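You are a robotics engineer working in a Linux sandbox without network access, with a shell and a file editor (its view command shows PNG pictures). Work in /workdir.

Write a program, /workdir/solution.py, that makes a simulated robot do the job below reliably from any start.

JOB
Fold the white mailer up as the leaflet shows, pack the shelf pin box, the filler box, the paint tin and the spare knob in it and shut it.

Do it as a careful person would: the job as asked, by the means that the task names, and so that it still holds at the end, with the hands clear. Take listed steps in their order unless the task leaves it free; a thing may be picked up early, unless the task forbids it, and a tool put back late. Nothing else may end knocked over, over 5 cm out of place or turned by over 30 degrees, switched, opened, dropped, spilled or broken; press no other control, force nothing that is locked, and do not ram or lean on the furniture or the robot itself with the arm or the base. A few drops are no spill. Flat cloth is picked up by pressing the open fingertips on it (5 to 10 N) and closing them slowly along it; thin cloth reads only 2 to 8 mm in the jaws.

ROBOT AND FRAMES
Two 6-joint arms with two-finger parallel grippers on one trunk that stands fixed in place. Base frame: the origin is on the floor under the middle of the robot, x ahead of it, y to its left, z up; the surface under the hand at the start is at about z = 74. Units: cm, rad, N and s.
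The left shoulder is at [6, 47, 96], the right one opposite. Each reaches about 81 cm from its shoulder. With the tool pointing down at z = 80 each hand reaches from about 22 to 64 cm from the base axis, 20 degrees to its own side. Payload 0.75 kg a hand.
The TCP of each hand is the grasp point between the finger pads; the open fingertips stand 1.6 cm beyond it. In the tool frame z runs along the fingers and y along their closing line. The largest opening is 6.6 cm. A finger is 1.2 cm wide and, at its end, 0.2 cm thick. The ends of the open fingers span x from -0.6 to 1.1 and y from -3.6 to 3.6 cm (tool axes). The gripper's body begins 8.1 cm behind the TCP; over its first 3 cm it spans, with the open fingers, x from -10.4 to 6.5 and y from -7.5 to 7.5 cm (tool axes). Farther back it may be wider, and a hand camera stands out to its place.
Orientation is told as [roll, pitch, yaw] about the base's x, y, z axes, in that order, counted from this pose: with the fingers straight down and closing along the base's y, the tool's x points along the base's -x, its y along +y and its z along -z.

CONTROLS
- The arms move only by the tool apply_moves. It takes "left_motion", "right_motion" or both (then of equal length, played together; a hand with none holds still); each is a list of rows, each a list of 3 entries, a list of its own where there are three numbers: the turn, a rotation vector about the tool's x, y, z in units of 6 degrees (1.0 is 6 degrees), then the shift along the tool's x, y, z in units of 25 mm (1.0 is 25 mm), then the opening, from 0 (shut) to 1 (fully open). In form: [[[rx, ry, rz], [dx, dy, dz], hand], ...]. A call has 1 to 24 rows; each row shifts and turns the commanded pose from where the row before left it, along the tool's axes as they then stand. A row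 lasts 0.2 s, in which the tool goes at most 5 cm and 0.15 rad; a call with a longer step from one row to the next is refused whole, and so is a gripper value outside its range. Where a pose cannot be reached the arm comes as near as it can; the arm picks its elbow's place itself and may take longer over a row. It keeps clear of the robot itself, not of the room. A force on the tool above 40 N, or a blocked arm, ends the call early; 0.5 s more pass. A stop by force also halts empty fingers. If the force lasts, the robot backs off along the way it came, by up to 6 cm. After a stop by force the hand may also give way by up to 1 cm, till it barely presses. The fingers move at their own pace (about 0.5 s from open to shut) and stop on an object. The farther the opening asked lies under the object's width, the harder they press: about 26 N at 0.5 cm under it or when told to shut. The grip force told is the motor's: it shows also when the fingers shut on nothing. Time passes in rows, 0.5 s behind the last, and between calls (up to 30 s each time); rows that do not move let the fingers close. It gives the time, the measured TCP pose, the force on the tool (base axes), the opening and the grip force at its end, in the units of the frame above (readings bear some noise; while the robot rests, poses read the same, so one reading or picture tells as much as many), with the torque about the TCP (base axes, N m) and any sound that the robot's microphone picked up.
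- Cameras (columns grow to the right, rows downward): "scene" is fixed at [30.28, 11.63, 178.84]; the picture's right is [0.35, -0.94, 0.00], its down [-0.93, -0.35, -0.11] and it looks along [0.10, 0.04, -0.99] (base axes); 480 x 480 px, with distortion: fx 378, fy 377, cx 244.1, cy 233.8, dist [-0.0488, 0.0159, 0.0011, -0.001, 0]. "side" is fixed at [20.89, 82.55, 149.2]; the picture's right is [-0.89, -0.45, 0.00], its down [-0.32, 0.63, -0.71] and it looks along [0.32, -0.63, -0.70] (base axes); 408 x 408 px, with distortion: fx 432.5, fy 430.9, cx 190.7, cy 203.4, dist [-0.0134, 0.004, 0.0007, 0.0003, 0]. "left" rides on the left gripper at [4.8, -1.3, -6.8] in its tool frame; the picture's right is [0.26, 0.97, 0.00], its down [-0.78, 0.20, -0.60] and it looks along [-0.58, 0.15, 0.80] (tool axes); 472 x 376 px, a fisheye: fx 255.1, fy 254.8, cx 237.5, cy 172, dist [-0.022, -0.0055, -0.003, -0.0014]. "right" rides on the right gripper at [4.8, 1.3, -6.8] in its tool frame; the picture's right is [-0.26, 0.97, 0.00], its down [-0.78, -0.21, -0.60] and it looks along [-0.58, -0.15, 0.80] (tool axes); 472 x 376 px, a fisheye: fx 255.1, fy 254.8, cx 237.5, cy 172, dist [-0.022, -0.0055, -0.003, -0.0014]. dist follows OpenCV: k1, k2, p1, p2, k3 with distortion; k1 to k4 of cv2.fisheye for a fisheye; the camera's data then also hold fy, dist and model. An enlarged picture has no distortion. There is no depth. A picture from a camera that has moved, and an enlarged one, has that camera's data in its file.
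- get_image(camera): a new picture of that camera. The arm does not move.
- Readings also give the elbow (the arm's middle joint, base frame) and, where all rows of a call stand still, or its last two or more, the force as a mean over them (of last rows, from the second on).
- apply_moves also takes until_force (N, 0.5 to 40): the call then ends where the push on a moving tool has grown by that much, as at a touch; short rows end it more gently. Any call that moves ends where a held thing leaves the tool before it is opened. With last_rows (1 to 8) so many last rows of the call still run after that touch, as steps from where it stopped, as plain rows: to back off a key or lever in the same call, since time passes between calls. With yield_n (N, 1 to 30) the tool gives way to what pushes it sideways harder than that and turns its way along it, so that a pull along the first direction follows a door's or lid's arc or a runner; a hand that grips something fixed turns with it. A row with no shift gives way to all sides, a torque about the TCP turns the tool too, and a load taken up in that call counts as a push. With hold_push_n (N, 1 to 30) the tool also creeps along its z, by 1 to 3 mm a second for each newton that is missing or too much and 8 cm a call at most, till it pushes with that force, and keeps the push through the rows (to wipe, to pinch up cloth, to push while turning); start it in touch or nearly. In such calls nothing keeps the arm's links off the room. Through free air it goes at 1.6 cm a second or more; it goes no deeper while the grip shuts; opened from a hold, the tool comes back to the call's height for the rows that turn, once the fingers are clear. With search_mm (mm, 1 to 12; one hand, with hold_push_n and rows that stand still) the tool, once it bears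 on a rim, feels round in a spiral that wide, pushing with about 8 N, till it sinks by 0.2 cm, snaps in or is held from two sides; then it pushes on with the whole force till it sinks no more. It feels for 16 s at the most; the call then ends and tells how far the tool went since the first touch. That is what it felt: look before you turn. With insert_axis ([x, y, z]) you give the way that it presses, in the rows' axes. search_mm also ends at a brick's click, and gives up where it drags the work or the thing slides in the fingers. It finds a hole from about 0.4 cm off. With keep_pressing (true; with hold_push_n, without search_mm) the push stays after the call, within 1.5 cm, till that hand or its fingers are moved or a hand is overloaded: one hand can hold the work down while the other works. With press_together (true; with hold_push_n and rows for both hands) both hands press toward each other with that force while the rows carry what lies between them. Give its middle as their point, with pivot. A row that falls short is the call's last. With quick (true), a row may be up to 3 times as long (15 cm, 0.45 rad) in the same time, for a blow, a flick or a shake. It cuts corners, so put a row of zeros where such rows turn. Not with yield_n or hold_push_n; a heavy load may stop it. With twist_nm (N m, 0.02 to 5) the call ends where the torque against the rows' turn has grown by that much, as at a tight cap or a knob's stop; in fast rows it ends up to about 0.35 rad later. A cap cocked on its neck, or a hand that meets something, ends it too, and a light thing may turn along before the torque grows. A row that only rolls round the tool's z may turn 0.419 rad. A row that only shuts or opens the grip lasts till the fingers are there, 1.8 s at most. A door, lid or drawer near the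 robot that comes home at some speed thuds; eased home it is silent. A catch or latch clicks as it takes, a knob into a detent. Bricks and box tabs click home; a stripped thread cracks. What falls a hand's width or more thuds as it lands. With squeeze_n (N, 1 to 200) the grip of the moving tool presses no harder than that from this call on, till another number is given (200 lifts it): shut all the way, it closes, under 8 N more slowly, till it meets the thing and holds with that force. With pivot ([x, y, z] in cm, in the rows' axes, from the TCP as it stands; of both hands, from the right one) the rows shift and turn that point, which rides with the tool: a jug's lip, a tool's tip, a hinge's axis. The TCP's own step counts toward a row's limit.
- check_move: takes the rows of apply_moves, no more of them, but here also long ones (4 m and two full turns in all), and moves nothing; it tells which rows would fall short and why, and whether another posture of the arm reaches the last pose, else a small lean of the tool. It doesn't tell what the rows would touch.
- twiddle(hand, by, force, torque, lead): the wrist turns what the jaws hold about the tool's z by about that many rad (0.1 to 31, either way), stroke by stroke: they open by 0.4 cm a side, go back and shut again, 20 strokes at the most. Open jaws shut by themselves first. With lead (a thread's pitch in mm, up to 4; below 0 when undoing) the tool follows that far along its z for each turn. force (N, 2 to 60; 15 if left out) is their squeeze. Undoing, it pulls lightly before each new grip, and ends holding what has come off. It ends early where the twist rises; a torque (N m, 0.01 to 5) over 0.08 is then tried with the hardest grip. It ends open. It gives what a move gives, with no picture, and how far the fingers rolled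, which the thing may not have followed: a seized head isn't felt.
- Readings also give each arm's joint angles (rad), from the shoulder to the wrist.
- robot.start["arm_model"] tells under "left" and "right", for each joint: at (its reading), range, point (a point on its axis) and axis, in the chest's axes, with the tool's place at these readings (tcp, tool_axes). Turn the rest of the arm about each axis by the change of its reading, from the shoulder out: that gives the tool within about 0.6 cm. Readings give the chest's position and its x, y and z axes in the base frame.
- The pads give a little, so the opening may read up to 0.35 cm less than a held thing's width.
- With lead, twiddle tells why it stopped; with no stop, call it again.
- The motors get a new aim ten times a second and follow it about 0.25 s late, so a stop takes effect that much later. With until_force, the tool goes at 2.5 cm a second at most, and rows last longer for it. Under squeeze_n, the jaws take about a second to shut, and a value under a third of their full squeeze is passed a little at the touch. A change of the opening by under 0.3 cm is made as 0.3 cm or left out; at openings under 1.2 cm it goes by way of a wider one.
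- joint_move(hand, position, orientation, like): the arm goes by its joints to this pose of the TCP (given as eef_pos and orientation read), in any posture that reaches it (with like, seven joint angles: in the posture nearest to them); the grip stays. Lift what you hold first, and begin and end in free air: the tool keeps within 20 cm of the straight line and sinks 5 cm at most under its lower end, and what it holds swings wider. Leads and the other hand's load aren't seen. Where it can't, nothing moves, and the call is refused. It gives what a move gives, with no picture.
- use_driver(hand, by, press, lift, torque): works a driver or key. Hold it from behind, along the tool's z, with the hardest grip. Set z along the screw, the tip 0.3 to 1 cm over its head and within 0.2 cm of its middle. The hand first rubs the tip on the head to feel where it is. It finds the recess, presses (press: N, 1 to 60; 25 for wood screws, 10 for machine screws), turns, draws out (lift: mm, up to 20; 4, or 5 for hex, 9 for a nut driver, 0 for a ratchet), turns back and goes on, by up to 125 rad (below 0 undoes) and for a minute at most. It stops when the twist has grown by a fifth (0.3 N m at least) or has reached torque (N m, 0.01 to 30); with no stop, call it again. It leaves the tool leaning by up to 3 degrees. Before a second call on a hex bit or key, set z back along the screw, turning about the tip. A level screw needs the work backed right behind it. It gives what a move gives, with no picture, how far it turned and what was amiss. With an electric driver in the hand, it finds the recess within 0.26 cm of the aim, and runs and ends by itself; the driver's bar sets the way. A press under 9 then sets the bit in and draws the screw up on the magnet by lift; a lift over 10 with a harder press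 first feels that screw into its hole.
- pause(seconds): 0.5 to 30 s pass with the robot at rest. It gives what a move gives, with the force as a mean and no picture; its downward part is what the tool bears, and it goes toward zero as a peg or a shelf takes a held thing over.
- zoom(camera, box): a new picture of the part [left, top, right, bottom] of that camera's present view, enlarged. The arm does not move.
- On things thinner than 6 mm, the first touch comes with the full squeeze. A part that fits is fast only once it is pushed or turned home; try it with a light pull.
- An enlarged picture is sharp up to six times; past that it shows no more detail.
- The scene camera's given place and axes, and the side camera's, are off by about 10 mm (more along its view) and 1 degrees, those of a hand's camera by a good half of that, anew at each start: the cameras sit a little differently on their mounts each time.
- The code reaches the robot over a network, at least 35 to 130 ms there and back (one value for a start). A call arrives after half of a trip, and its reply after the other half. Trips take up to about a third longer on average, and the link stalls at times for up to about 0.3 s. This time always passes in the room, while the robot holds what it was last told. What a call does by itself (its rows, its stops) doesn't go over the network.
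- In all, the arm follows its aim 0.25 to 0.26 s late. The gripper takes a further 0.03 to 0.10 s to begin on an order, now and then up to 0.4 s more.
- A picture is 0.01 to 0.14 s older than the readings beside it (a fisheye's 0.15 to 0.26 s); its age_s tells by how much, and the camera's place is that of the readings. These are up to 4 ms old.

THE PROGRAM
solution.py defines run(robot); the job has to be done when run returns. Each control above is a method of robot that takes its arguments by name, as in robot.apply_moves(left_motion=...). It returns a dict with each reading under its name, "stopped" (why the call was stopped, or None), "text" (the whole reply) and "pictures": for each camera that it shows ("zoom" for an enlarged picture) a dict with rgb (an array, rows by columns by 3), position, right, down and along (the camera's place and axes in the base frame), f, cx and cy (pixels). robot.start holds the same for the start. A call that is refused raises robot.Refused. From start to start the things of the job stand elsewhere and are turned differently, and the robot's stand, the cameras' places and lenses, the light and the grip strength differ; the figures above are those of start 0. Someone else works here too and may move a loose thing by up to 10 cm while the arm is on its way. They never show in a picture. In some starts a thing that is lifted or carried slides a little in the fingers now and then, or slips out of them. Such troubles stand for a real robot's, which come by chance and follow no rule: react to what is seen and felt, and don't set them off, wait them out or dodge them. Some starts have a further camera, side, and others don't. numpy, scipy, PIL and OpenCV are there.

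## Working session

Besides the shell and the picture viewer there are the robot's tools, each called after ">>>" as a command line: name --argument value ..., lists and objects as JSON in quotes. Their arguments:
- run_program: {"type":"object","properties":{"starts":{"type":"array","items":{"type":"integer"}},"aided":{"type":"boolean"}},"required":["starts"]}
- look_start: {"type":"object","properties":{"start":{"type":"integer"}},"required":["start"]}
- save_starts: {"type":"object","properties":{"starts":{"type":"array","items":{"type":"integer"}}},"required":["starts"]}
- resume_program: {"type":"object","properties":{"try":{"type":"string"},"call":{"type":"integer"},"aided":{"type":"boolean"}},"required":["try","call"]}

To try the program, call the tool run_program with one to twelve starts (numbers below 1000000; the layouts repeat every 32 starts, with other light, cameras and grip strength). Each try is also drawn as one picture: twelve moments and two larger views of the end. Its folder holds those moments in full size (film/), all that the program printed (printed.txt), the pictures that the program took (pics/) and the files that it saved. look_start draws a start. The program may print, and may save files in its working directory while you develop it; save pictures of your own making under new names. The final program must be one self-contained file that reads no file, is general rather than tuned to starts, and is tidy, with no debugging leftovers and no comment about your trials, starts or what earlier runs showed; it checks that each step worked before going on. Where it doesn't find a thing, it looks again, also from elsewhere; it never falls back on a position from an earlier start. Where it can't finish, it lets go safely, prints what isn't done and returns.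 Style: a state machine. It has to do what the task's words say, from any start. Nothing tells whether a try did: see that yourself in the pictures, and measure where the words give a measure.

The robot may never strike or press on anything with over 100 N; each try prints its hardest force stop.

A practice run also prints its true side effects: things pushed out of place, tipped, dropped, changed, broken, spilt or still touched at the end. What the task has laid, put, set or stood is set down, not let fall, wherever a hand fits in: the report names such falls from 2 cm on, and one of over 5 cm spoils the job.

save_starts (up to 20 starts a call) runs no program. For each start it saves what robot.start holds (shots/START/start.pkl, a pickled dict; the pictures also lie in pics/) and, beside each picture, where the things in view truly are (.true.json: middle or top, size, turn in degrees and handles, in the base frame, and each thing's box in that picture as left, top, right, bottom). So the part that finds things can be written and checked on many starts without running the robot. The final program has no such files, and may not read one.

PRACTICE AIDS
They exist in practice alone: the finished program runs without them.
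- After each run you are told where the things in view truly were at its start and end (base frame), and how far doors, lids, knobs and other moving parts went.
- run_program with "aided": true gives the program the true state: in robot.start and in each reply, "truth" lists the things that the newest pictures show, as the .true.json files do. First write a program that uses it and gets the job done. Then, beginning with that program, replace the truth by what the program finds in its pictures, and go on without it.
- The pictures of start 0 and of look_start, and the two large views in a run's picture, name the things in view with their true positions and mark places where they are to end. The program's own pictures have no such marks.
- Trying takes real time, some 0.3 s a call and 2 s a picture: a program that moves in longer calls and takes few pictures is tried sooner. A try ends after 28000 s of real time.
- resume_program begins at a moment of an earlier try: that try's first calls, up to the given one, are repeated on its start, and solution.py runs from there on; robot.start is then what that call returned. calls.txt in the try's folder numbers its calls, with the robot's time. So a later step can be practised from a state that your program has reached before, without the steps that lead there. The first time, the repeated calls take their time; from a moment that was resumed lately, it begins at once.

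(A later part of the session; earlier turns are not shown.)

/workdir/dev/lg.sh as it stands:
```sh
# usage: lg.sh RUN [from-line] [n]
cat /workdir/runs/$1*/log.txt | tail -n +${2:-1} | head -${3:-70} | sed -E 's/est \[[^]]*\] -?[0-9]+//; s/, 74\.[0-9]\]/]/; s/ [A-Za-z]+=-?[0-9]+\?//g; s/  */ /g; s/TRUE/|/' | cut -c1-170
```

>>> resume_program --try "052_start29" --call 596 --aided true

```text
start 29: the program ran to its end; ended at 1185 s after 47 calls; force stops 0; side effects: spares flap is still touched; spares front is still touched; picture: runs/054_start29/film.png
truly, at the start (base frame, cm): white mailer middle [46.4, 25.6, 74.1], turned -66.0 degrees; shelf pin box middle [46.0, -19.1, 75.4], turned 152.0 degrees; white mailer inside top [46.8, 25.8, 74.3], turned -66.0 degrees; filler box middle [39.9, -14.3, 75.3], turned -125.0 degrees; paint tin middle [51.1, -10.9, 75.5], turned 148.0 degrees; spare knob middle [44.9, -6.6, 75.5], turned 148.0 degrees; white mailer front wall middle [38.9, 22.2, 74.1], turned to 0.0 degrees (shut 90.0, open 0.0); white mailer right front ear middle [43.4, 12.3, 74.1], turned to -0.0 degrees (shut 90.0, open 0.0); white mailer right outer wall middle [51.3, 14.9, 74.1], turned to -0.0 degrees (shut 90.0, open 0.0); white mailer left front ear middle [34.5, 32.1, 74.1], turned to -0.0 degrees (shut 90.0, open 0.0); white mailer right wall top middle [52.6, 11.9, 74.1], turned to 0.0 degrees (shut 90.0, open 0.0); white mailer left outer wall middle [41.6, 36.3, 74.1], turned to -0.0 degrees (shut 90.0, open 0.0); white mailer back wall middle [54.0, 29.0, 74.1], turned to -0.0 degrees (shut 90.0, open 0.0); white mailer right inner wall middle [53.9, 9.0, 74.1], turned to 0.0 degrees (shut 90.0, open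 0.0); white mailer right back ear middle [58.3, 19.1, 74.1], turned to 0.0 degrees (shut 90.0, open 0.0); shallow blue tray middle [45.4, -13.0, 74.7], turned 148.0 degrees
truly, at the end (base frame, cm): white mailer middle [35.6, 10.5, 75.2], turned 83.0 degrees; shelf pin box middle [46.0, -19.1, 75.4], turned 152.0 degrees; white mailer inside top [35.3, 10.5, 75.4], turned 83.0 degrees; filler box middle [39.9, -14.3, 75.3], turned -125.0 degrees; paint tin middle [36.1, 9.1, 76.3], turned 78.0 degrees; spare knob middle [44.9, -6.6, 75.5], turned 148.0 degrees; shallow blue tray middle [45.4, -13.0, 74.7], turned 148.0 degrees; white mailer left front ear middle [38.4, 1.5, 77.5], turned to 89.4 degrees (shut 90.0, open 0.0); white mailer left wall top middle [35.7, 1.9, 80.9], turned to 94.1 degrees (shut 90.0, open 0.0); white mailer left outer wall middle [35.1, 1.6, 78.1], turned to 89.5 degrees (shut 90.0, open 0.0); white mailer left inner wall middle [35.2, 2.3, 78.0], turned to 85.2 degrees (shut 90.0, open 0.0); white mailer front wall middle [41.7, 9.7, 76.9], turned to 84.7 degrees (shut 90.0, open 0.0); white mailer left lid wing middle [31.2, 1.1, 87.2], turned to -1.2 degrees (shut 90.0, open 0.0); white mailer back wall middle [30.9, 11.0, 79.1], turned to 89.4 degrees (shut 90.0, open 0.0); white mailer lid middle [32.4, 10.9, 87.1], turned to -0.2 degrees (shut 90.0, open 0.0); white mailer right front ear middle [40.5, 18.5, 77.5], turned to 89.4 degrees (shut 90.0, open 0.0)
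truly, parts that move: white mailer front wall turns from 90 (shut) to 0 (open) degrees: 0 at the start, 0 to 89.4 on the way, 84.7 at the end; white mailer right front ear turns from 90 (shut) to 0 (open) degrees: -0 at the start, -0 to 89.5 on the way, 89.4 at the end; white mailer right outer wall turns from 90 (shut) to 0 (open) degrees: -0 at the start, -0 to 89.6 on the way, 89.6 at the end; white mailer left front ear turns from 90 (shut) to 0 (open) degrees: -0 at the start, -0 to 89.5 on the way, 89.4 at the end; white mailer right wall top turns from 90 (shut) to 0 (open) degrees: 0 at the start, 0 to 79.8 on the way, 79.8 at the end; white mailer left outer wall turns from 90 (shut) to 0 (open) degrees: -0 at the start, -0 to 89.6 on the way, 89.5 at the end; white mailer back wall turns from 90 (shut) to 0 (open) degrees: -0 at the start, -0 to 89.4 on the way, 89.4 at the end; white mailer right inner wall turns from 90 (shut) to 0 (open) degrees: 0 at the start, 0 to 99.4 on the way, 99.4 at the end
```

```bash
cd /workdir && sh dev/lg.sh 054 1 120; cat src/75_pack.py src/78_lid.py
```

```text
restored | [35.7, 11.5] 84 F=89 B=89 oL=90 tL=95 iL=85 tR=80
pack paint tin t=1092
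 items6r | paint tin NONE | spare knob NONE | filler e0.15 [-0. -0.1 -0.1] | pin e0.16 [ 0.1 0.1 -0.2]
 items8r | paint e0.19 [ 0.3 0.5 -0. ] | spare e0.19 [ 0.2 0.7 -0.1]
pack paint tin t=1106
 items10r | paint e0.07 [ 0.3 -0.2 -0. ]
 taken@13 gap 3.35 Fz 2 | [35.7, 11.5] 84 F=89 B=89 oL=90 tL=95 iL=85 feR=90
 put@20 gap 4.15 Fz 1 | [35.7, 11.5] 84 F=89 B=89 oL=90 tL=95 iL=85 feR=90 oR=90 iR=99
pack paint tin t=1131
 items24l | paint e0.05 [0.1 0. 0.3]
 taken@28 gap 3.39 Fz 2 | [35.7, 11.5] 84 F=89 B=89 feL=90 oL=90 tL=95 iL=85 feR=90 iR=99
 look32l 0.71/165 | [35.7, 11.5] 84 F=89 oL=90 tL=95 iL=85 feR=90 oR=90 tR=80 iR=99
 put@37 gap 4.19 Fz 2 | [35.6, 11.6] 84 F=89 B=89 L=-3 oL=90 tL=94 iL=85 oR=90 tR=80 iR=99
pack spare knob t=1163
 items43l | spare e0.04 [ 0.1 0. -0.1]
TROUBLE the spare knob is not between the fingers
 end@47 gap 0.00 Fz 29 | [35.6, 10.5, 75.2] 83 tilt 11 F=85 B=89 feL=89 oL=90 tL=94 iL=85 feR=89
t=1185


# ---------------------------------------------------------------- the things to pack

GROUND = TABLE + .3    # about where things stand: on the table, in the tray or in the mailer
WOOD = np.array([1.15, .97, .72])    # the table's colour in white light
COMPASS = np.c_[np.cos(np.arange(24) * 15 * DEG), np.sin(np.arange(24) * 15 * DEG)]


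def tints(picture, camera, clear, bare):
    """How warm, how green and how bright each pixel is, gauged by the wood at the bare points of the table."""
    rgb = cv2.GaussianBlur(picture['rgb'].astype(np.float32), (0, 0), 1.2)
    pixels = project(picture, camera, bare)
    wood = np.vstack([sample(rgb, pixels)[sample(clear, pixels) > .99], 200 * WOOD]) + 1
    wood = wood[wood[:, 0] > .6 * np.percentile(wood[:, 0], 80)]
    rgb = np.log(rgb / np.median(wood[np.argsort(wood[:, 2] / wood[:, 0])[:len(wood) * 3 // 4 + 1]], 0) * WOOD + .03)
    return rgb[..., 0] - rgb[..., 2], rgb[..., 1] - rgb[..., ::2].mean(2), rgb.mean(2)


class Item:
    """A thing to pack. Its frame lies under its middle, with x along it; sizes lists the ways in which it can lie."""

    def __init__(self, name, sizes, slot, colours, level):
        self.name, self.sizes, self.colours, self.level = name, sizes, colours, level
        self.slot = pose(spin(2, np.pi / 2), (*slot, 2 * HALF))
        self.size, self.frame, self.packed = sizes[0], None, False
        self.last, self.missed = None, []    # where it was seen last, and where a close look did not show it

    @property
    def round(self):
        return self.size[0] == self.size[1]

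    @property
    def opening(self):
        return self.size[1] + 2.3

    def fits(self, gap):
        return abs(gap - self.size[1]) < .7

    def outline(self, size=None):
        length, width, height = size or self.size
        ring = COMPASS if length == width else COMPASS / abs(COMPASS).max(1, keepdims=True)
        return np.vstack([np.insert(ring * [length / 2, width / 2], 2, z, 1) for z in (0, height)])

    def turns(self):
        """The turns about the upright that leave its shape as it is."""
        return pose(spin(2, np.arange(0, 360, 20 if self.round else 180) * DEG))

    def grips(self):
        """The hand's possible poses in the thing's frame."""
        turns = [spin(2, turn * DEG) @ spin(0, aside * DEG) @ spin(1, lean * DEG) @ DOWN
                 for turn in range(0, 360, 20 if self.round else 180)
                 for aside in ((0,) if self.round else (-7, 0, 7)) for lean in range(-40, 41, 5)]
        return [pose(R, max(1, self.size[2] - 1.2) * EZ + .4 * R[:, 2]) for R in turns]

    def blobs(self, tint, clear):
        """The pixels of each patch that has this thing's colour."""
        for mask in self.colours(*tint):
            mask = cv2.morphologyEx((mask * clear).astype(np.uint8), cv2.MORPH_CLOSE, disc(3))
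            cv2.drawContours(mask, [c for c in cv2.findContours(mask, cv2.RETR_LIST, cv2.CHAIN_APPROX_NONE)[0] if len(c) < 100], -1, 1, 3)
            count, labels, stats, _ = cv2.connectedComponentsWithStats(opened(mask, 9).astype(np.uint8))
            for k in range(1, count):
                if 120 < stats[k, 4] < 15000 and self.level[0] < np.median(tint[2][labels == k]) < self.level[1]:
                    yield np.argwhere(labels == k)[:, ::-1]

    def find(self, picture, camera, clear, tint, near):
        """Fits the thing's silhouette to each such patch and takes the best and nearest fit, if there is a good one."""
        table, fits = project(picture, camera, GRID).reshape(-1, 2), []
        for blob in self.blobs(tint, clear):
            start = GRID.reshape(-1, 3)[np.linalg.norm(table - blob.mean(0), axis=1).argmin()]
            extent, scale = (blob @ COMPASS.T).max(0), np.linalg.norm(start - camera[:3, 3]) / picture['f']
            if not .3 < len(blob) * scale ** 2 / (self.sizes[0][0] * self.sizes[0][1]) < 2.2:
                continue
            for size, yaw in itertools.product(self.sizes, (0, .8, 1.6, 2.4)):
                def frame(z):
                    return pose(spin(2, yaw + z[2]), (start[0] + z[0], start[1] + z[1], GROUND + z[3]))

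                def misfit(z):
                    pixels = project(picture, camera, apply(frame(z), self.outline(size)))
                    return np.r_[((pixels @ COMPASS.T).max(0) + z[4] - extent) * scale, 1.5 * z[3], .3 * z[4]]
                fit = least_squares(misfit, np.zeros(5), max_nfev=15)
                odd = (.12 * (size != self.sizes[0]) + .006 * np.linalg.norm(start[:2] - near[:2])
                       + .15 * sum(np.linalg.norm(start[:2] - place) < 3 for place in self.missed))
                fits.append((np.sqrt(fit.cost / 12) + odd, size, frame(fit.x)))
        error, size, frame = min(fits, key=lambda fit: fit[0], default=(np.inf, None, None))
        if error < .4:
            self.size, self.frame, self.last, self.error = size, frame, frame[:3, 3], error
        return error < .4


class Knob(Item):
    """Stands on its wide head, with its narrow foot up."""

    def outline(self, size=None):
        points = super().outline(size)
        if (size or self.size) == self.sizes[0]:
            points = np.where(points[:, 2:] > 0, points * [.57, .57, 1], points + .55 * EZ)
        return points

    def fits(self, gap):
        return .7 < gap < 3.5


def make_items():
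    def plain(warm, green, level):
        return (warm > np.where(level > -.3, -.22, -.14)) & (abs(green) < .12) & ((warm < .32) | (level < -1.5))

    return [Item('paint tin', [(3.5, 3.5, 2.2), (3.5, 2.2, 3.5)], (-.6, -1.3), lambda *c: [plain(*c)], (-.75, 9)),
            Knob('spare knob', [(3, 3, 2.2), (2.8, 2.2, 2.7)], (-.6, 2.4), lambda *c: [plain(*c), plain(*c) & (c[2] < -1.3)], (-9, -.75)),
            Item('filler box', [(7.2, 2.4, 1.8), (7.2, 1.8, 2.4)], (-4.2, .4), lambda warm, green, _: [warm - 4 * green > .6], (-9, 9)),
            Item('shelf pin box', [(5.2, 3.6, 2), (5.2, 2, 3.6)], (3.6, .5), lambda _, green, __: [green > .17], (-9, 9))]


def pick_poses(frames, grip):
    """Where the hand looks from, where it grips and how far it lifts."""
    at = frames @ grip
    return np.stack([at @ shift(z=-6.5), at, shift(z=7) @ at], -3)


class Packer(Folder):

    def __init__(self, robot):
        super().__init__(robot)
        self.items = make_items()

    def place_strokes(self, item, side):
        """The ways in which a hand can lower the thing into its slot."""
        others = [apply(other.slot, other.outline()) for other in self.items if other.packed]
        strokes, gap = [], item.size[1] + .5
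        for grip in item.grips():
            T = shift(z=.2) @ item.slot @ grip
            stroke = Stroke([shift(0, -5, 10) @ T, shift(z=7.5) @ T, T], gap, self.box.angles, ('floor',), grip=grip)
            stroke.ease = min([stroke.clearance(side) - .3] + [finger_distance(apply(inv(T), p), gap).min() + .5 for p in others])
            if stroke.ease > 0:
                strokes.append(stroke)
        return strokes

    def clutter(self, item):
        """Points on everything around the thing."""
        rim = along_lines([np.vstack([TRAY, TRAY[:1]])[:, :2] * .97], 1)[0] + 1.25 * EZ
        return np.vstack([apply(on_table(self.room.tray), rim), self.room.tall, apply(self.box.frame, card(self.box.angles)[::3])]
                         + [apply(other.frame, other.outline()[::2]) for other in self.items if other is not item and other.frame is not None])

    def best_pick(self, arm, item, frame, grip, clutter):
        """How easily the arm takes the thing so from this frame (negative: not at all), and the frame turned to suit."""
        frames = frame @ item.turns()
        poses = pick_poses(frames, grip)
        ease = np.minimum(reach_margin(arm.side, poses, 1) - .03, .25) * 4
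        if (ease > 0).any():
            near = apply(inv(poses[ease > 0, 1]), clutter[np.linalg.norm(clutter[:, :2] - frame[:2, 3], axis=1) < 24])
            room = np.minimum(finger_distance(near, item.opening), body_distance(arm.side, near) - 1).min(-1, initial=1)
            ease[ease > 0] = np.minimum(ease[ease > 0], room)
        return ease.max(), frames[ease.argmax()]

    def place_options(self, arm, item):
        frame = self.box.frame
        options = [(min(4 * (self.margin(arm, stroke, frame) - .03), .3 + stroke.ease), stroke) for stroke in self.place_strokes(item, arm.side)]
        return [(ease, stroke) for ease, stroke in options if ease > 0 and self.is_free(arm, stroke, frame)]

    def best_transfer(self, arm, item, frame, options, clutter):
        """The arm's easiest way to pack the thing from this frame: its ease, its stroke and the frame to pick from."""
        ways = [(min(ease, pick_ease), stroke, turned) for ease, stroke in options
                for pick_ease, turned in [self.best_pick(arm, item, frame, stroke.grip, clutter)]]
        return max(ways, key=lambda way: way[0] + .3 * way[1].ease * (way[0] > 0), default=(-1, None, None))

    def best_relay(self, giver, item, options, clutter):
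        """How this arm can set the thing down for the other to pack: the frame to pick from, the grip and that place."""
        spots = np.stack(np.meshgrid(np.arange(self.room.front + 6, 50, 3), np.arange(-14, 24, 3)), -1).reshape(-1, 2)
        spots = spots[np.linalg.norm(spots[:, None] - clutter[:, :2], axis=-1).min(1) > item.size[0] / 2 + 1.4]
        spots = spots[np.argsort(np.max([np.linalg.norm(spots - shoulder[:2], axis=1) for shoulder in SHOULDER.values()], 0))[:16]]
        places = [pose(spin(2, yaw * DEG), (*spot, GROUND)) for spot in spots for yaw in ((0,) if item.round else range(0, 180, 30))]
        eases = [self.best_transfer(self.other(giver), item, place, options, clutter)[0] for place in places]
        picks = [(*self.best_pick(giver, item, item.frame, grip, clutter), grip) for grip in item.grips() if abs(grip[1, 1]) > .999]
        ways = [(min(eases[k], ease, put_ease) + .5 * abs(grip[2, 2]) * (put_ease > 0), frame, grip, place)
                for k in np.argsort(eases)[-8:] if eases[k] > .05 for ease, frame, grip in picks if ease > 0
                for put_ease, place in [self.best_pick(giver, item, places[k], grip, clutter)]]
        ease, *way = max(ways, key=lambda way: way[0], default=(-1,))
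        return way if ease > 0 else None

    def spot_items(self, arm, items, near):
        """Takes a picture with this hand; gives those of the things that it shows."""
        picture = arm.picture()
        view = picture, arm.pose() @ arm.mount, clear_of_fingers(picture, arm.mount)
        tint = tints(*view, GRID[(self.room.free > 3) & (abs(GRID[..., 0] - self.room.front - 21) < 18)])
        return [item for item in items if item.find(*view, tint, near)]

    def seek(self, item):
        """Looks for a thing where it was last, in the tray, and then all round."""
        tray = self.room.tray[:2]
        last = tray if item.last is None else item.last[:2]
        for place in [last, tray, *(last + 11 * COMPASS[::4]), self.box.spot[:2], *(last + 24 * COMPASS[2::4])]:
            arm = self.right if place[1] < 6 else self.left
            poses = self.vantages(arm, np.r_[place, TABLE], 29, 34)[0]
            if len(poses):
                self.make_room(arm)
                self.travel(arm, min(poses[:25], key=lambda T: (T @ arm.mount)[2, :3] @ SIGHT), OPEN, 1)
                if item in self.spot_items(arm, [other for other in self.items if other.frame is None and not other.packed], place):
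                    return
        raise Trouble('the %s is not in sight' % item.name)

    def take(self, arm, item, frame, grip):
        """Looks at the thing from close by and picks it up; False if it has to be planned for anew."""
        self.make_room(arm)
        for _ in range(4):
            self.travel(arm, pick_poses(frame, grip)[0], OPEN, 1)
            if not self.spot_items(arm, [item], frame[:, 3]):
                item.missed.append(item.frame[:2, 3])
                item.frame = None
                return False
            aimed_at, frame = frame, min(item.frame @ item.turns(), key=lambda F: np.linalg.norm(F[:3, 0] - frame[:3, 0]))
            if np.linalg.norm(gap_between(aimed_at, frame) * [1, 1, 1, 5, 5, 5]) < 1.5:
                break
            if reach_margin(arm.side, pick_poses(frame, grip), 1) < 0:
                return False
        _, at, lifted = pick_poses(frame, grip)
        arm.trace([at @ shift(z=-3), at], item.opening, speed=1.2)
        arm.settle()
        arm.jaws(0, 10, 7)
        item.frame = None
        if not item.fits(arm.gap):
            raise Trouble('the %s is not between the fingers' % item.name)
        arm.gripping, item.offset = True, shift(*(inv(at) @ arm.pose())[:3, 3] * [1, 0, 1])
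        self.note('taken', arm=arm)
        arm.line(lifted)
        return True

    def put_down(self, arm, item, poses):
        """Goes down through the poses and lets go, making sure first that the thing is still held."""
        for T, speed in zip(poses[-2:], (2, 1)):
            arm.line(T @ item.offset, speed=speed)
            if not item.fits(arm.gap):
                raise Slipped('the %s has slipped out' % item.name)
            arm.settle()
        arm.gripping = False
        arm.jaws(arm.gap + .8)
        self.note('put', arm=arm)
        arm.line(shift(z=8) @ arm.aimed_pose())

    def pack(self, item):
        """Takes the thing a step nearer to its slot: finds it, packs it, hands it over or brings the mailer to suit."""
        if item.frame is None:
            return self.seek(item)
        clutter = self.clutter(item)
        options = {arm: self.place_options(arm, item) for arm in self.arms.values()}
        (ease, stroke, frame), arm = max([(self.best_transfer(arm, item, item.frame, options[arm], clutter), arm) for arm in options],
                                         key=lambda way: way[0][0])
        if ease > 0:
            if self.take(arm, item, frame, stroke.grip):
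                self.travel(arm, self.box.frame @ stroke.poses[0], 0, 1)
                self.box.disturb(.4, 1.5)
                if not self.box.look(arm):
                    self.box.disturb(3, 8)
                    self.overview(arm)
                    self.travel(arm, self.box.frame @ stroke.poses[0], 0, 1)
                self.put_down(arm, item, self.box.frame @ stroke.poses)
                item.packed = True
            return
        for arm in (self.right, self.left):
            way = self.best_relay(arm, item, options[self.other(arm)], clutter)
            if way:
                frame, grip, place = way
                if self.take(arm, item, frame, grip):
                    poses = pick_poses(place, grip)[:0:-1]
                    self.travel(arm, poses[0], 0, 1)
                    self.put_down(arm, item, poses)
                    item.frame = place
                return
        strokes = self.place_strokes(item, 'left')
        self.make_room(self.left)
        self.bring(np.where(SPOTS[..., 1] > min(self.box.spot[1] + 9, 36), self.worth([strokes]), -1),
                   lambda cell: self.possible(strokes, SPOT_FRAMES[cell], .1))


# ---------------------------------------------------------------- the lid

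class Closer(Packer):

    def tuck_strokes(self):
        lid, tuck = self.box.angles['lid'], self.box.angles['tuck']
        grips = [on_panel('tuck', (slant / 16, 24.2), slanted(1, 1, slant)) for slant in (0, -15, 15, -30, 30)]
        return self.bend_strokes('tuck', grips, ['lid', 'tuck'], [(lid, tuck), (-9, 109)], [(lid, 66)], (lid, 62), 5)

    def wing_strokes(self, angles, n, top=156):
        """Pushes a wing round by its foot, where the lid gives least, until it lies almost on the lid."""
        wing, sx = 'wing ' + n, SIGN[n]
        path = through([wing, 'lid'], [(angles[wing], angles['lid']), (angles[wing] + 20, angles['lid'] + 5), (top, angles['lid'] - 5)], 9)
        shapes, turned = [{**angles, **step} for step in path], np.array([step[wing] for step in path])
        ways = [(first, last, roll) for first, last in (((45, 30), (50, -35)), ((60, 20), (55, -25))) for roll in (-90, -45, 0, 45, 90)]
        turns = [leaning(lean, 90 + 90 * sx + aside, 0) for lean in (70, 58) for aside in (0, -25, 25)]
        holds = np.array([pose(R, (-sx * 8.49, -2.5, 6.1) - R @ FLANK) for R in turns])
        return [push_stroke(wing, (sx * 10.7, 14.9), shapes, turning(first, last, roll, sx, turned / top),
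                            max((turned < 80).sum() - 1, 0), rest={wing: sprung_back(top - 5), 'lid': angles['lid']},
                            holds=holds)
                for first, last, roll in ways]

    def fork(self, shape):
        """The lean, the gap and the place of the front finger of a hand that has the lid and its tuck between its fingertips."""
        moves = placed(shape)
        front, back = apply(moves[INDEX['tuck']], [(0, 25, 0)])[0], apply(moves[INDEX['lid']], [(0, 17.9, 0)])[0]
        slope = np.arctan2(front[2] - back[2], back[1] - front[1])
        lean = min(slope, 25 * DEG)
        return lean, min(OPEN, np.linalg.norm(back - front) + slope - lean), front

    def shut_strokes(self, angles):
        """Curls the tuck in and brings it down behind the front wall; then the back finger alone presses the lid home."""
        lid = angles['lid']
        path = through(['lid', 'tuck'], [(lid, angles['tuck']), (np.clip(lid, 12, 50), 100), (np.clip(lid, 22, 50), 124), (67, 124)], 4)
        shapes = [{**angles, **step} for step in path]
        steps = [self.fork(shape) for shape in shapes]
        lean, gap, _ = steps[-1]
        for step in through(['lid', 'lean', 'gap'], [(67, lean / DEG, gap), (67, -14, OPEN), (72, 0, OPEN), (90, 0, OPEN)], 4)[1:]:
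            shapes.append({**angles, 'lid': step['lid'], 'tuck': 105 - max(step['lid'] - 67, 0) * .65})
            back = apply(placed(shapes[-1])[INDEX['lid']], [(0, 17.9, 0)])[0]
            steps.append((step['lean'] * DEG, step['gap'], back - spin(0, -step['lean'] * DEG)[:, 1] * step['gap']))
        strokes = []
        for aside, flip in itertools.product(np.array([0, -20, 20]) * DEG, (np.eye(4), FLIP)):
            poses = [pose(spin(0, -lean), front) @ pose(spin(1, aside) @ DOWN, (0, gap / 2, .5 * abs(aside))) @ flip for lean, gap, front in steps]
            strokes.append(Stroke([poses[0] @ shift(z=-4), *poses], [OPEN] + [step[1] for step in steps], [angles] + shapes,
                                  ('lid', 'tuck', 'front'), peak=len(path) + 1))
        return strokes

    def shut(self, stroke):
        arm, box = self.left, self.box
        self.reach(arm, stroke)
        for part in np.array_split(np.arange(len(stroke.poses)), 10):
            self.trace(arm, stroke.poses[part], stroke.gaps[part], speed=.7, squeeze_n=8)
            self.note('shut %.0f/%.0f' % (stroke.shapes[part[-1]]['lid'], stroke.shapes[part[-1]]['tuck']))
        arm.follow([arm.aim] * 4, push=np.linspace(4, 16, 4))
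        self.note('pressed')
        arm.push = 0.
        arm.line(shift(z=8) @ arm.aimed_pose())
        self.check(arm, {'lid': 88, 'tuck': 90}, 8)
```

View /workdir/runs/054_start29/m.png

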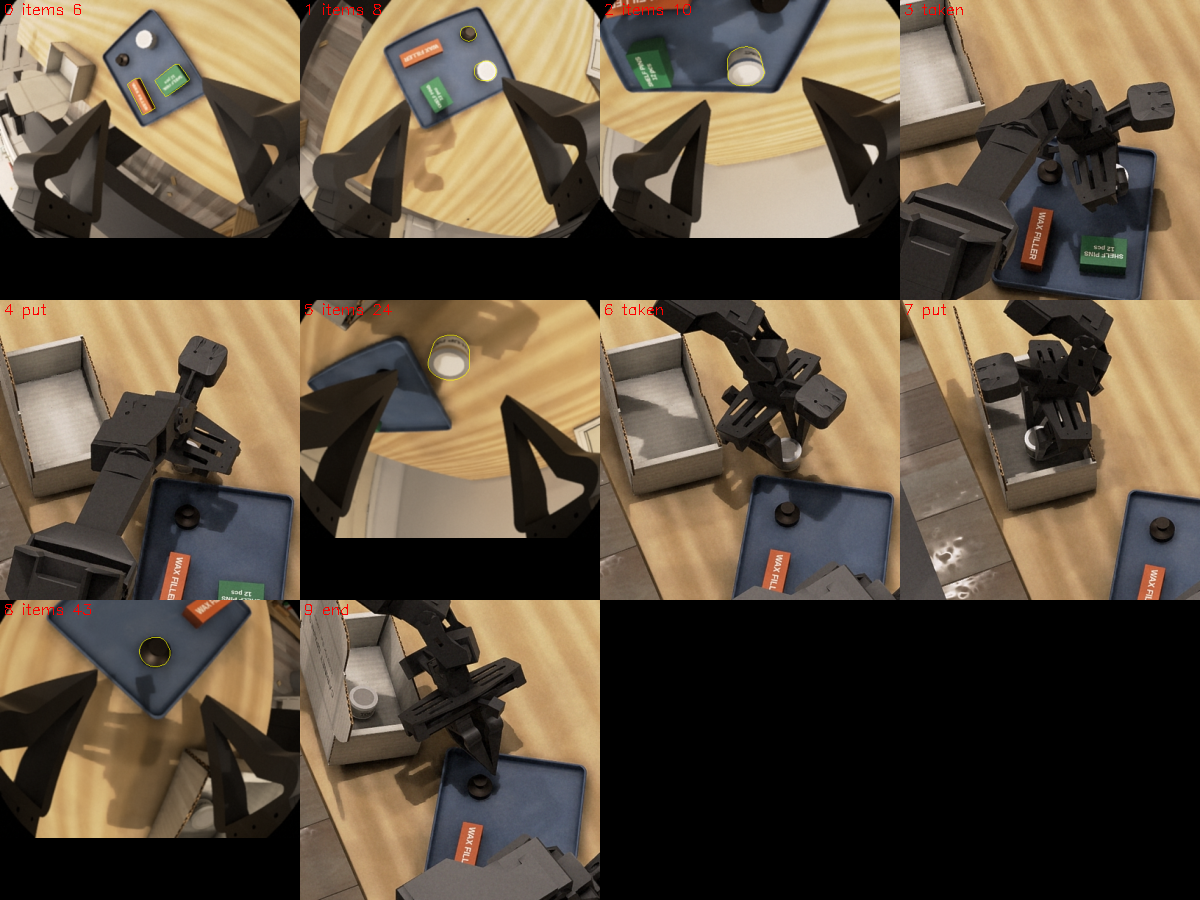

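```bash
cd /workdir && cat src/40_arm.py src/50_plan.py
```

```text
# ---------------------------------------------------------------- driving an arm

STIFFNESS = np.array([43, 265, 227, 10.4, 37, 10.4])
BACKLASH = -np.array([.15, .07, .15, .3, .17, .38]) * DEG


class Trouble(Exception):
    """A step went wrong in a way that calls for letting go and looking again."""


class Slipped(Trouble):
    """What the fingers held has left them."""


def servo_lag(q, heading):
    """How far the joints rest from their command, by weight and by friction against their last heading."""
    hand = (spin(1, q[1] + q[2]) @ spin(2, q[3]) @ spin(1, q[4]))[0, 2]
    elbow = np.sin(q[1] + q[2]) + .35 * hand
    shoulder = elbow + 1.3 * np.sin(q[1] + CRANK)
    weight = np.array([0, 11.5 * shoulder, 16 * elbow - 4.5, 0, 4 * hand, 0])
    return 1e-3 * (weight - heading * np.array([5.2, 2 + 5.7 * shoulder, 6.5, 2, 1, 4]))


class Arm:
    """Moves one arm by joint aims, leading the command by what the soft joints lag."""

    def __init__(self, robot, side):
        self.robot, self.side = robot, side
        self.offset = np.zeros(6)    # the joints' true angles less their readings
        self.trim = np.zeros(6)      # what the last picture showed beyond that
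        self.bias = np.zeros(6)      # the lag that the model misses
        self.heading = np.zeros(6)
        self.push = 0.               # downward force, in N
        self.leaning = False         # keeps the big joints' friction lead as it is
        self.gripping = False
        self.seen = False
        self.clicks = 0
        self.read(robot.start)
        self.grip = min(self.gap, OPEN)
        self.mount = self.sample = None

    def read(self, reply):
        R = Rotation.from_euler('xyz', reply[self.side + '_orientation']).as_matrix() @ DOWN
        self.reading = pose(R, reply[self.side + '_eef_pos'] + R @ TIP)
        self.wrist = 1 if reply[self.side + '_joint angles'][5] > 0 else -1
        self.q = inverse(self.side, self.reading, self.wrist)
        self.gap = reply[self.side + '_opening']
        self.force = np.array(reply[self.side + '_wrist_force'])
        self.clicks += ''.join(re.findall(r'heard:.*', reply.get('text', ''))).count('click')

    def swing(self, q):
        """Goes by the joints, which also gives the arm a known command."""
        T = forward(self.side, q)
        angles = Rotation.from_matrix(T[:3, :3] @ DOWN).as_euler('xyz')
        self.read(self.robot.joint_move(hand=self.side, position=apply(T, [-TIP])[0].tolist(),
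                                        orientation=angles.tolist(), like=np.insert(q, 2, 0).tolist()))
        self.command, self.aim, self.heading, self.bias = T, self.q.copy(), np.zeros(6), np.zeros(6)

    def resync(self):
        self.swing(inverse(self.side, shift(z=1) @ self.reading, self.wrist))

    def cross(self, q, gap):
        """Goes to joint angles through free air, swinging where the wrist passes its straight position."""
        if q[4] * self.aim[4] < 0:
            near, far = (self.aim + (q - self.aim) * np.clip((s * STRAIGHT * self.wrist - self.aim[4]) / (q[4] - self.aim[4]), 0, 1)
                         for s in (1, -1))
            self.follow([near], gap, speed=4.5, turn=.14)
            self.swing(far)
        self.follow([q], gap, speed=4.5, turn=.14)

    def links(self):
        return self.q + BACKLASH * self.heading

    def pose(self):
        """Where the hand truly is, as well as is known."""
        return nudged(forward(self.side, self.links() + self.offset), self.trim)

    def aimed_pose(self):
        return nudged(forward(self.side, self.aim + self.offset), self.trim)

    def aim_for(self, T, wrist=None):
        return inverse(self.side, nudged(T, -self.trim), wrist or self.wrist) - self.offset

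    def learn_lag(self):
        self.bias += wrap(self.links() - self.aim)

    def settle(self, within=.35):
        """Makes up for what the hand, in free air, has come to rest off its aim."""
        if np.linalg.norm(gap_between(self.pose(), self.aimed_pose())[:3]) > within:
            self.learn_lag()
            self.follow([self.aim] * 2)

    def commanded(self, q, last):
        step = q - last
        step[:3] *= not self.leaning
        self.heading = np.clip(self.heading + step / .001, -1, 1)
        lead = -BACKLASH * self.heading - servo_lag(q, self.heading) - self.bias
        return forward(self.side, q + lead - tip_jacobian(self.side, q)[2] * self.push / 100 / STIFFNESS)

    def follow(self, aims, gaps=None, push=None, speed=2., turn=.1, **options):
        """Goes through joint aims, at most speed (cm) and turn (rad) a row, with these jaw gaps and pushes."""
        gaps = np.broadcast_to(self.grip if gaps is None else gaps, len(aims))
        pushes = np.broadcast_to(self.push if push is None else push, len(aims))
        if joint_room(np.array(aims)).min() < -.17:
            raise Trouble('a pose is out of reach')
        targets = []
        for q, gap, self.push in zip(aims, gaps, pushes):
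            q0, gap0 = self.aim, self.grip
            way = forward(self.side, np.linspace(q0, q, 9))
            steps = np.array([gap_between(a, b) for a, b in zip(way, way[1:])])
            n = int(8 * max(np.linalg.norm(steps[:, :3], axis=1).max() / speed,
                            np.linalg.norm(steps[:, 3:], axis=1).max() / turn)) + 1
            for f in (np.arange(n) + 1) / n:
                target = self.commanded(q0 + f * (q - q0), self.aim)
                self.aim, self.grip = q0 + f * (q - q0), gap0 + f * (gap - gap0)
                targets.append((target, self.grip))
        self.play(targets, options)

    def play(self, targets, options):
        """Sends commanded poses and gaps as rows; it goes on after card has left fingers that were not to hold it."""
        while targets:
            rows, done = [], []
            for k, (target, gap) in enumerate(targets):
                way = between(self.command, target, 4.6, .145)
                if len(rows) + len(way) > 24:
                    break
                for T in way:
                    step = shift(*TIP) @ inv(self.command) @ T @ shift(*-TIP)
                    rows.append([(rotvec(step[:3, :3]) / (6 * DEG)).tolist(), (step[:3, 3] / 2.5).tolist(),
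                                 float(np.clip(gap / OPEN, 0, 1))])
                    self.command = T
                    done.append(k + 1)
            reply = self.robot.apply_moves(**{self.side + '_motion': rows}, **options)
            self.read(reply)
            why, row = reply['stopped'], len(rows)
            if why:
                self.command = self.reading
                if self.gripping or 'left the tool' not in why:
                    self.push, self.leaning, self.gripping, self.aim = 0., False, False, self.links()
                    raise (Slipped if 'left the tool' in why else Trouble)(why)
                row = min(row, int(next(iter(re.findall(r'row (\d+)', why)), row)))
            targets = targets[max(done[row - 1] - bool(why), 1):]

    def trace(self, poses, gaps=None, **options):
        """Goes through poses in the base frame."""
        self.follow(self.aim_for(np.array(poses)), gaps, **options)

    def line(self, T, gap=None, **options):
        way = between(self.aimed_pose(), T, options.get('speed', 2.) * .95, options.get('turn', .1) * .95)
        self.trace(way, np.linspace(self.grip, self.grip if gap is None else gap, len(way) + 1)[1:], **options)

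    def jaws(self, gap, squeeze=200, rows=3):
        self.follow([self.aim] * rows, gap, squeeze_n=squeeze)

    def wait(self, seconds):
        self.read(self.robot.pause(seconds=seconds))

    def calibrate(self):
        self.resync()
        self.jaws(OPEN)
        self.sample = self.picture()
        self.mount = find_mount(self.sample, self.side, self.gap)

    def picture(self):
        return self.robot.get_image(camera=self.side)['pictures'][self.side]

    def outline(self):
        return arm_outline(self.side, self.q + self.offset, self.gap)


# ---------------------------------------------------------------- keeping track of the mailer

class Tracker:
    """Estimates the mailer's place and folds, and the arms' joint offsets, from the hand cameras."""

    def __init__(self, arms):
        self.arms = arms
        self.x = np.zeros(16)    # the mailer's x, y, yaw and height, then each arm's offsets
        self.P = np.diag(np.r_[1, 1, 1, .2, np.tile(np.array([.6, .6, .8, 1.5, 1.5, 1.5]) * DEG, 2)] ** 2)
        self.angles = dict.fromkeys(NAMES[1:], 0.)
        self.doubt = dict.fromkeys(NAMES[1:], .3)
        self.slide = np.zeros(3)
        self.least = .5

    @property
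    def spot(self):
        return self.x[:3]

    @property
    def frame(self):
        return shift(z=self.x[3]) @ on_table(self.x[:3])

    def disturb(self, cm, degrees, spot=None):
        """The mailer may have slid and turned by about this much."""
        if spot is not None:
            self.x[:3] = spot
        self.slide = np.hypot(self.slide, [cm, cm, degrees * DEG])

    def expect(self, angles, doubt):
        for name, angle in angles.items():
            self.angles[name], self.doubt[name] = angle, doubt

    def hand(self, arm):
        return inv(self.frame) @ arm.pose()

    def prior(self, arm, hand):
        loose = np.r_[[.5] * 3, [1.3 * DEG] * 3] * (1 if arm.seen else 2)
        return hand @ arm.mount, hand[:3, 3], self.angles, np.r_[self.slide + 1e-3, loose, np.array(list(self.doubt.values())) * DEG]

    def fit(self, arm, picture):
        fitter = EdgeFit(picture, *self.prior(arm, self.hand(arm)))
        return fitter, fitter.solve()

    def look(self, arm, wide=False):
        """Takes a picture with this hand and, if the mailer is recognised in it, updates everything."""
        picture = arm.picture()
        if wide:
            view = TopView(picture, arm.pose() @ arm.mount)
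            spot, score = view.find(view.white, faces(self.angles), self.spot, 9, self.spot[2] + np.arange(-15, 16, 3) * DEG)
            if score > .25:
                self.x[:3], self.slide = spot, np.array([1, 1, 3 * DEG])
        fitter, fit = self.fit(arm, picture)
        if fit is None or fit['share'] < self.least or fit['good'].sum() < 25:
            return False
        move, self.angles = fitter.state(fit['z'])
        sd = np.sqrt(np.diag(fit['covariance'])[9:]) / DEG
        self.doubt = {name: max(1.5 * s, .3 + .01 * self.angles[name]) if s < .5 * self.doubt[name] else self.doubt[name]
                      for name, s in zip(NAMES[1:], sd)}
        hand = self.hand(arm)
        A = np.c_[np.array([[1, 0, 0, 0, 0, 0], [0, 1, 0, 0, 0, 0], [-hand[1, 3], hand[0, 3], 0, 0, 0, 1]]).T, np.eye(6)]
        self.update(arm, move @ hand, A @ fit['covariance'][:9, :9] @ A.T)
        return True

    def update(self, arm, hand, noise):
        own = slice(4, 10) if arm.side == 'left' else slice(10, 16)

        def predicted(x):
            return inv(shift(z=x[3]) @ on_table(x[:3])) @ forward(arm.side, arm.links() + x[own])

        self.P[:3, :3] += np.diag(self.slide ** 2)
        now = predicted(self.x)
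        H = np.stack([gap_between(now, predicted(self.x + e)) / 1e-5 for e in 1e-5 * np.eye(16)], 1)
        S = H @ self.P @ H.T + noise + np.diag(np.r_[[.2] * 3, [.5 * DEG] * 3] ** 2)
        gain = self.P @ H.T @ np.linalg.inv(S)
        self.x += gain @ gap_between(now, hand)
        self.P -= gain @ H @ self.P
        self.slide = np.zeros(3)
        self.arms['left'].offset, self.arms['right'].offset = self.x[4:10].copy(), self.x[10:].copy()
        arm.trim = gap_between(forward(arm.side, arm.links() + arm.offset), self.frame @ hand)
        arm.seen = True


# ---------------------------------------------------------------- planning

HAND_FRONT = 19.5    # no hand may come nearer to the robot's stand
ARM_RADIUS = 3.5


class Stroke:
    """A hand's way in the mailer's frame: poses, jaw gaps, the mailer's folds at each, and what the fingers may touch."""

    def __init__(self, poses, gaps, shapes, touch=(), **details):
        self.wrist = 1
        self.holds = None    # poses in which the right hand may hold the mailer meanwhile
        self.poses = np.array(poses)
        self.gaps = np.broadcast_to(gaps, len(poses))
        self.shapes = shapes if isinstance(shapes, list) else [shapes] * len(poses)
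        self.touch = touch
        self.keys = np.unique(np.linspace(0, len(poses) - 1, 14).round().astype(int))
        self.__dict__.update(details)

    def other_wrist(self):
        twin = copy.copy(self)
        twin.wrist = -self.wrist
        return twin

    def clearance(self, side):
        """How far the hand keeps from the table and from the card that it is not meant to touch."""
        untouched = ~np.isin(CARD_OWNER, [INDEX[name] for name in self.touch])
        least = apply(self.poses, body_corners(side))[..., 2].min()
        for k in self.keys:
            points = apply(inv(self.poses[k]), card(self.shapes[k]))
            least = min(least, body_distance(side, points).min() - HALF,
                        finger_distance(points[untouched], self.gaps[k]).min() - HALF + .5)
        return least


def stand_room(side, T):
    """How far hands at these poses keep from the robot's own stand."""
    corners = apply(T, np.vstack([body_corners(side), finger_corners(OPEN)]))
    return np.maximum(corners[..., 0] - HAND_FRONT, corners[..., 2] - 104).min(-1)


def reach_margin(side, poses, wrist):
    """How well an arm can follow poses (..., k, 4, 4) without a jump; positive if it can."""
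    q = inverse(side, poses, wrist)
    margin = np.minimum(joint_room(q), stand_room(side, poses) / 20).min(-1)
    return np.where(abs(np.diff(q, axis=-2)).max((-1, -2), initial=0) < 1.2, margin, -1)


def arm_distance(side, q, points):
    elbow, wrist = elbow_and_wrist(side, q)
    return np.minimum(segment_distance(elbow, wrist, points).min(-1),
                      segment_distance(0 * elbow + SHOULDER[side], elbow, points).min(-1)) - ARM_RADIUS


def free_distance(side, q, gap, points):
    """How far the whole arm, at each of the joint angles q, keeps from the points and the table."""
    T = forward(side, q)
    local = apply(inv(T), points)
    lowest = apply(T, np.vstack([body_corners(side), finger_corners(gap)]))[..., 2].min(-1) - TABLE
    return np.min([body_distance(side, local).min(-1), finger_distance(local, gap).min(-1),
                   arm_distance(side, q, points), lowest, stand_room(side, T) + 2.5], 0)


def route(side, start, goal, gap, points, want=2.):
    """Joint angles that lead from start to goal clear of the points; None if no way is found."""
    ends = free_distance(side, np.array([start, goal]), gap, points)
    tips = forward(side, np.array([start, goal]))

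    def clear(way):
        for a, b in zip(way, way[1:]):
            q = np.linspace(a, b, int(abs(b - a) @ [25, 25, 20, 10, 10, 6]) + 2)
            near = np.linalg.norm(forward(side, q)[:, None, :3, 3] - tips[:, :3, 3], axis=-1)
            need = np.minimum(want, (ends - .15 + .15 * near).min(1)) + 3 * (abs(q[:, 4]) < STRAIGHT - .1)
            for part in (slice(2, None, 4), slice(None)):
                if len(q[part]) and (free_distance(side, q[part], gap, points) < need[part]).any():
                    return False
        return True

    if clear([start, goal]):
        return [goal]
    rng = np.random.default_rng(0)
    ways = []
    for size in np.repeat([4, 8, 13, 20, 28], 60):
        vias = [nudged(T @ shift(z=-rng.uniform(0, size / 2)),
                       np.r_[rng.normal(0, size / 4, 2), rng.uniform(0, size), rng.normal(0, size / 100, 3)]) for T in tips]
        vias = np.array([inverse(side, T, np.sign(q[4])) for T, q in zip(vias, (start, goal))])
        ways += [np.array([start, *v, goal]) for v in (vias, vias[:1], vias[1:]) if joint_room(v).min() > -.05]
    ways.sort(key=lambda way: np.linalg.norm(np.diff(way, axis=0) * [4, 4, 3, 1, 1.5, .7], axis=1).sum())
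    return next((list(way[1:]) for way in ways if clear(way)), None)


SPOTS = np.stack(np.meshgrid(np.arange(26., 59, 2), np.arange(6., 63, 2), np.arange(-180, 180, 10) * DEG, indexing='ij'), -1)
SPOT_FRAMES = on_table(SPOTS)


def spot_cell(spot):
    cell = np.round((spot - SPOTS[0, 0, 0]) / [2, 2, 10 * DEG]).astype(int)
    return (*np.clip(cell[:2], 0, np.array(SPOTS.shape[:2]) - 1), cell[2] % SPOTS.shape[2])


def spread_from(start, cost, q):
    """The least cost of dragging from the start cell to each cell, and each cell's step back."""
    steps = [(i, j, k) for i in (-1, 0, 1) for j in (-1, 0, 1) for k in (-1, 0, 1) if i or j or k]
    prices = []
    for step in steps:
        price = cost * np.linalg.norm(step) + np.where(abs(q - np.roll(q, step, (0, 1, 2))).max(-1) < 1, 0, np.inf)
        if step[0]:
            price[0 if step[0] > 0 else -1] = np.inf
        if step[1]:
            price[:, 0 if step[1] > 0 else -1] = np.inf
        prices.append(price)
    total, back = np.full(cost.shape, np.inf), np.zeros(cost.shape + (3,), int)
    total[start], changed = 0, True
    while changed:
        changed = False
        for step, price in zip(steps, prices):
            offer = np.roll(total, step, (0, 1, 2)) + price
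            better = offer < total - 1e-6
            total[better], back[better] = offer[better], step
            changed |= better.any()
    return total, back
```

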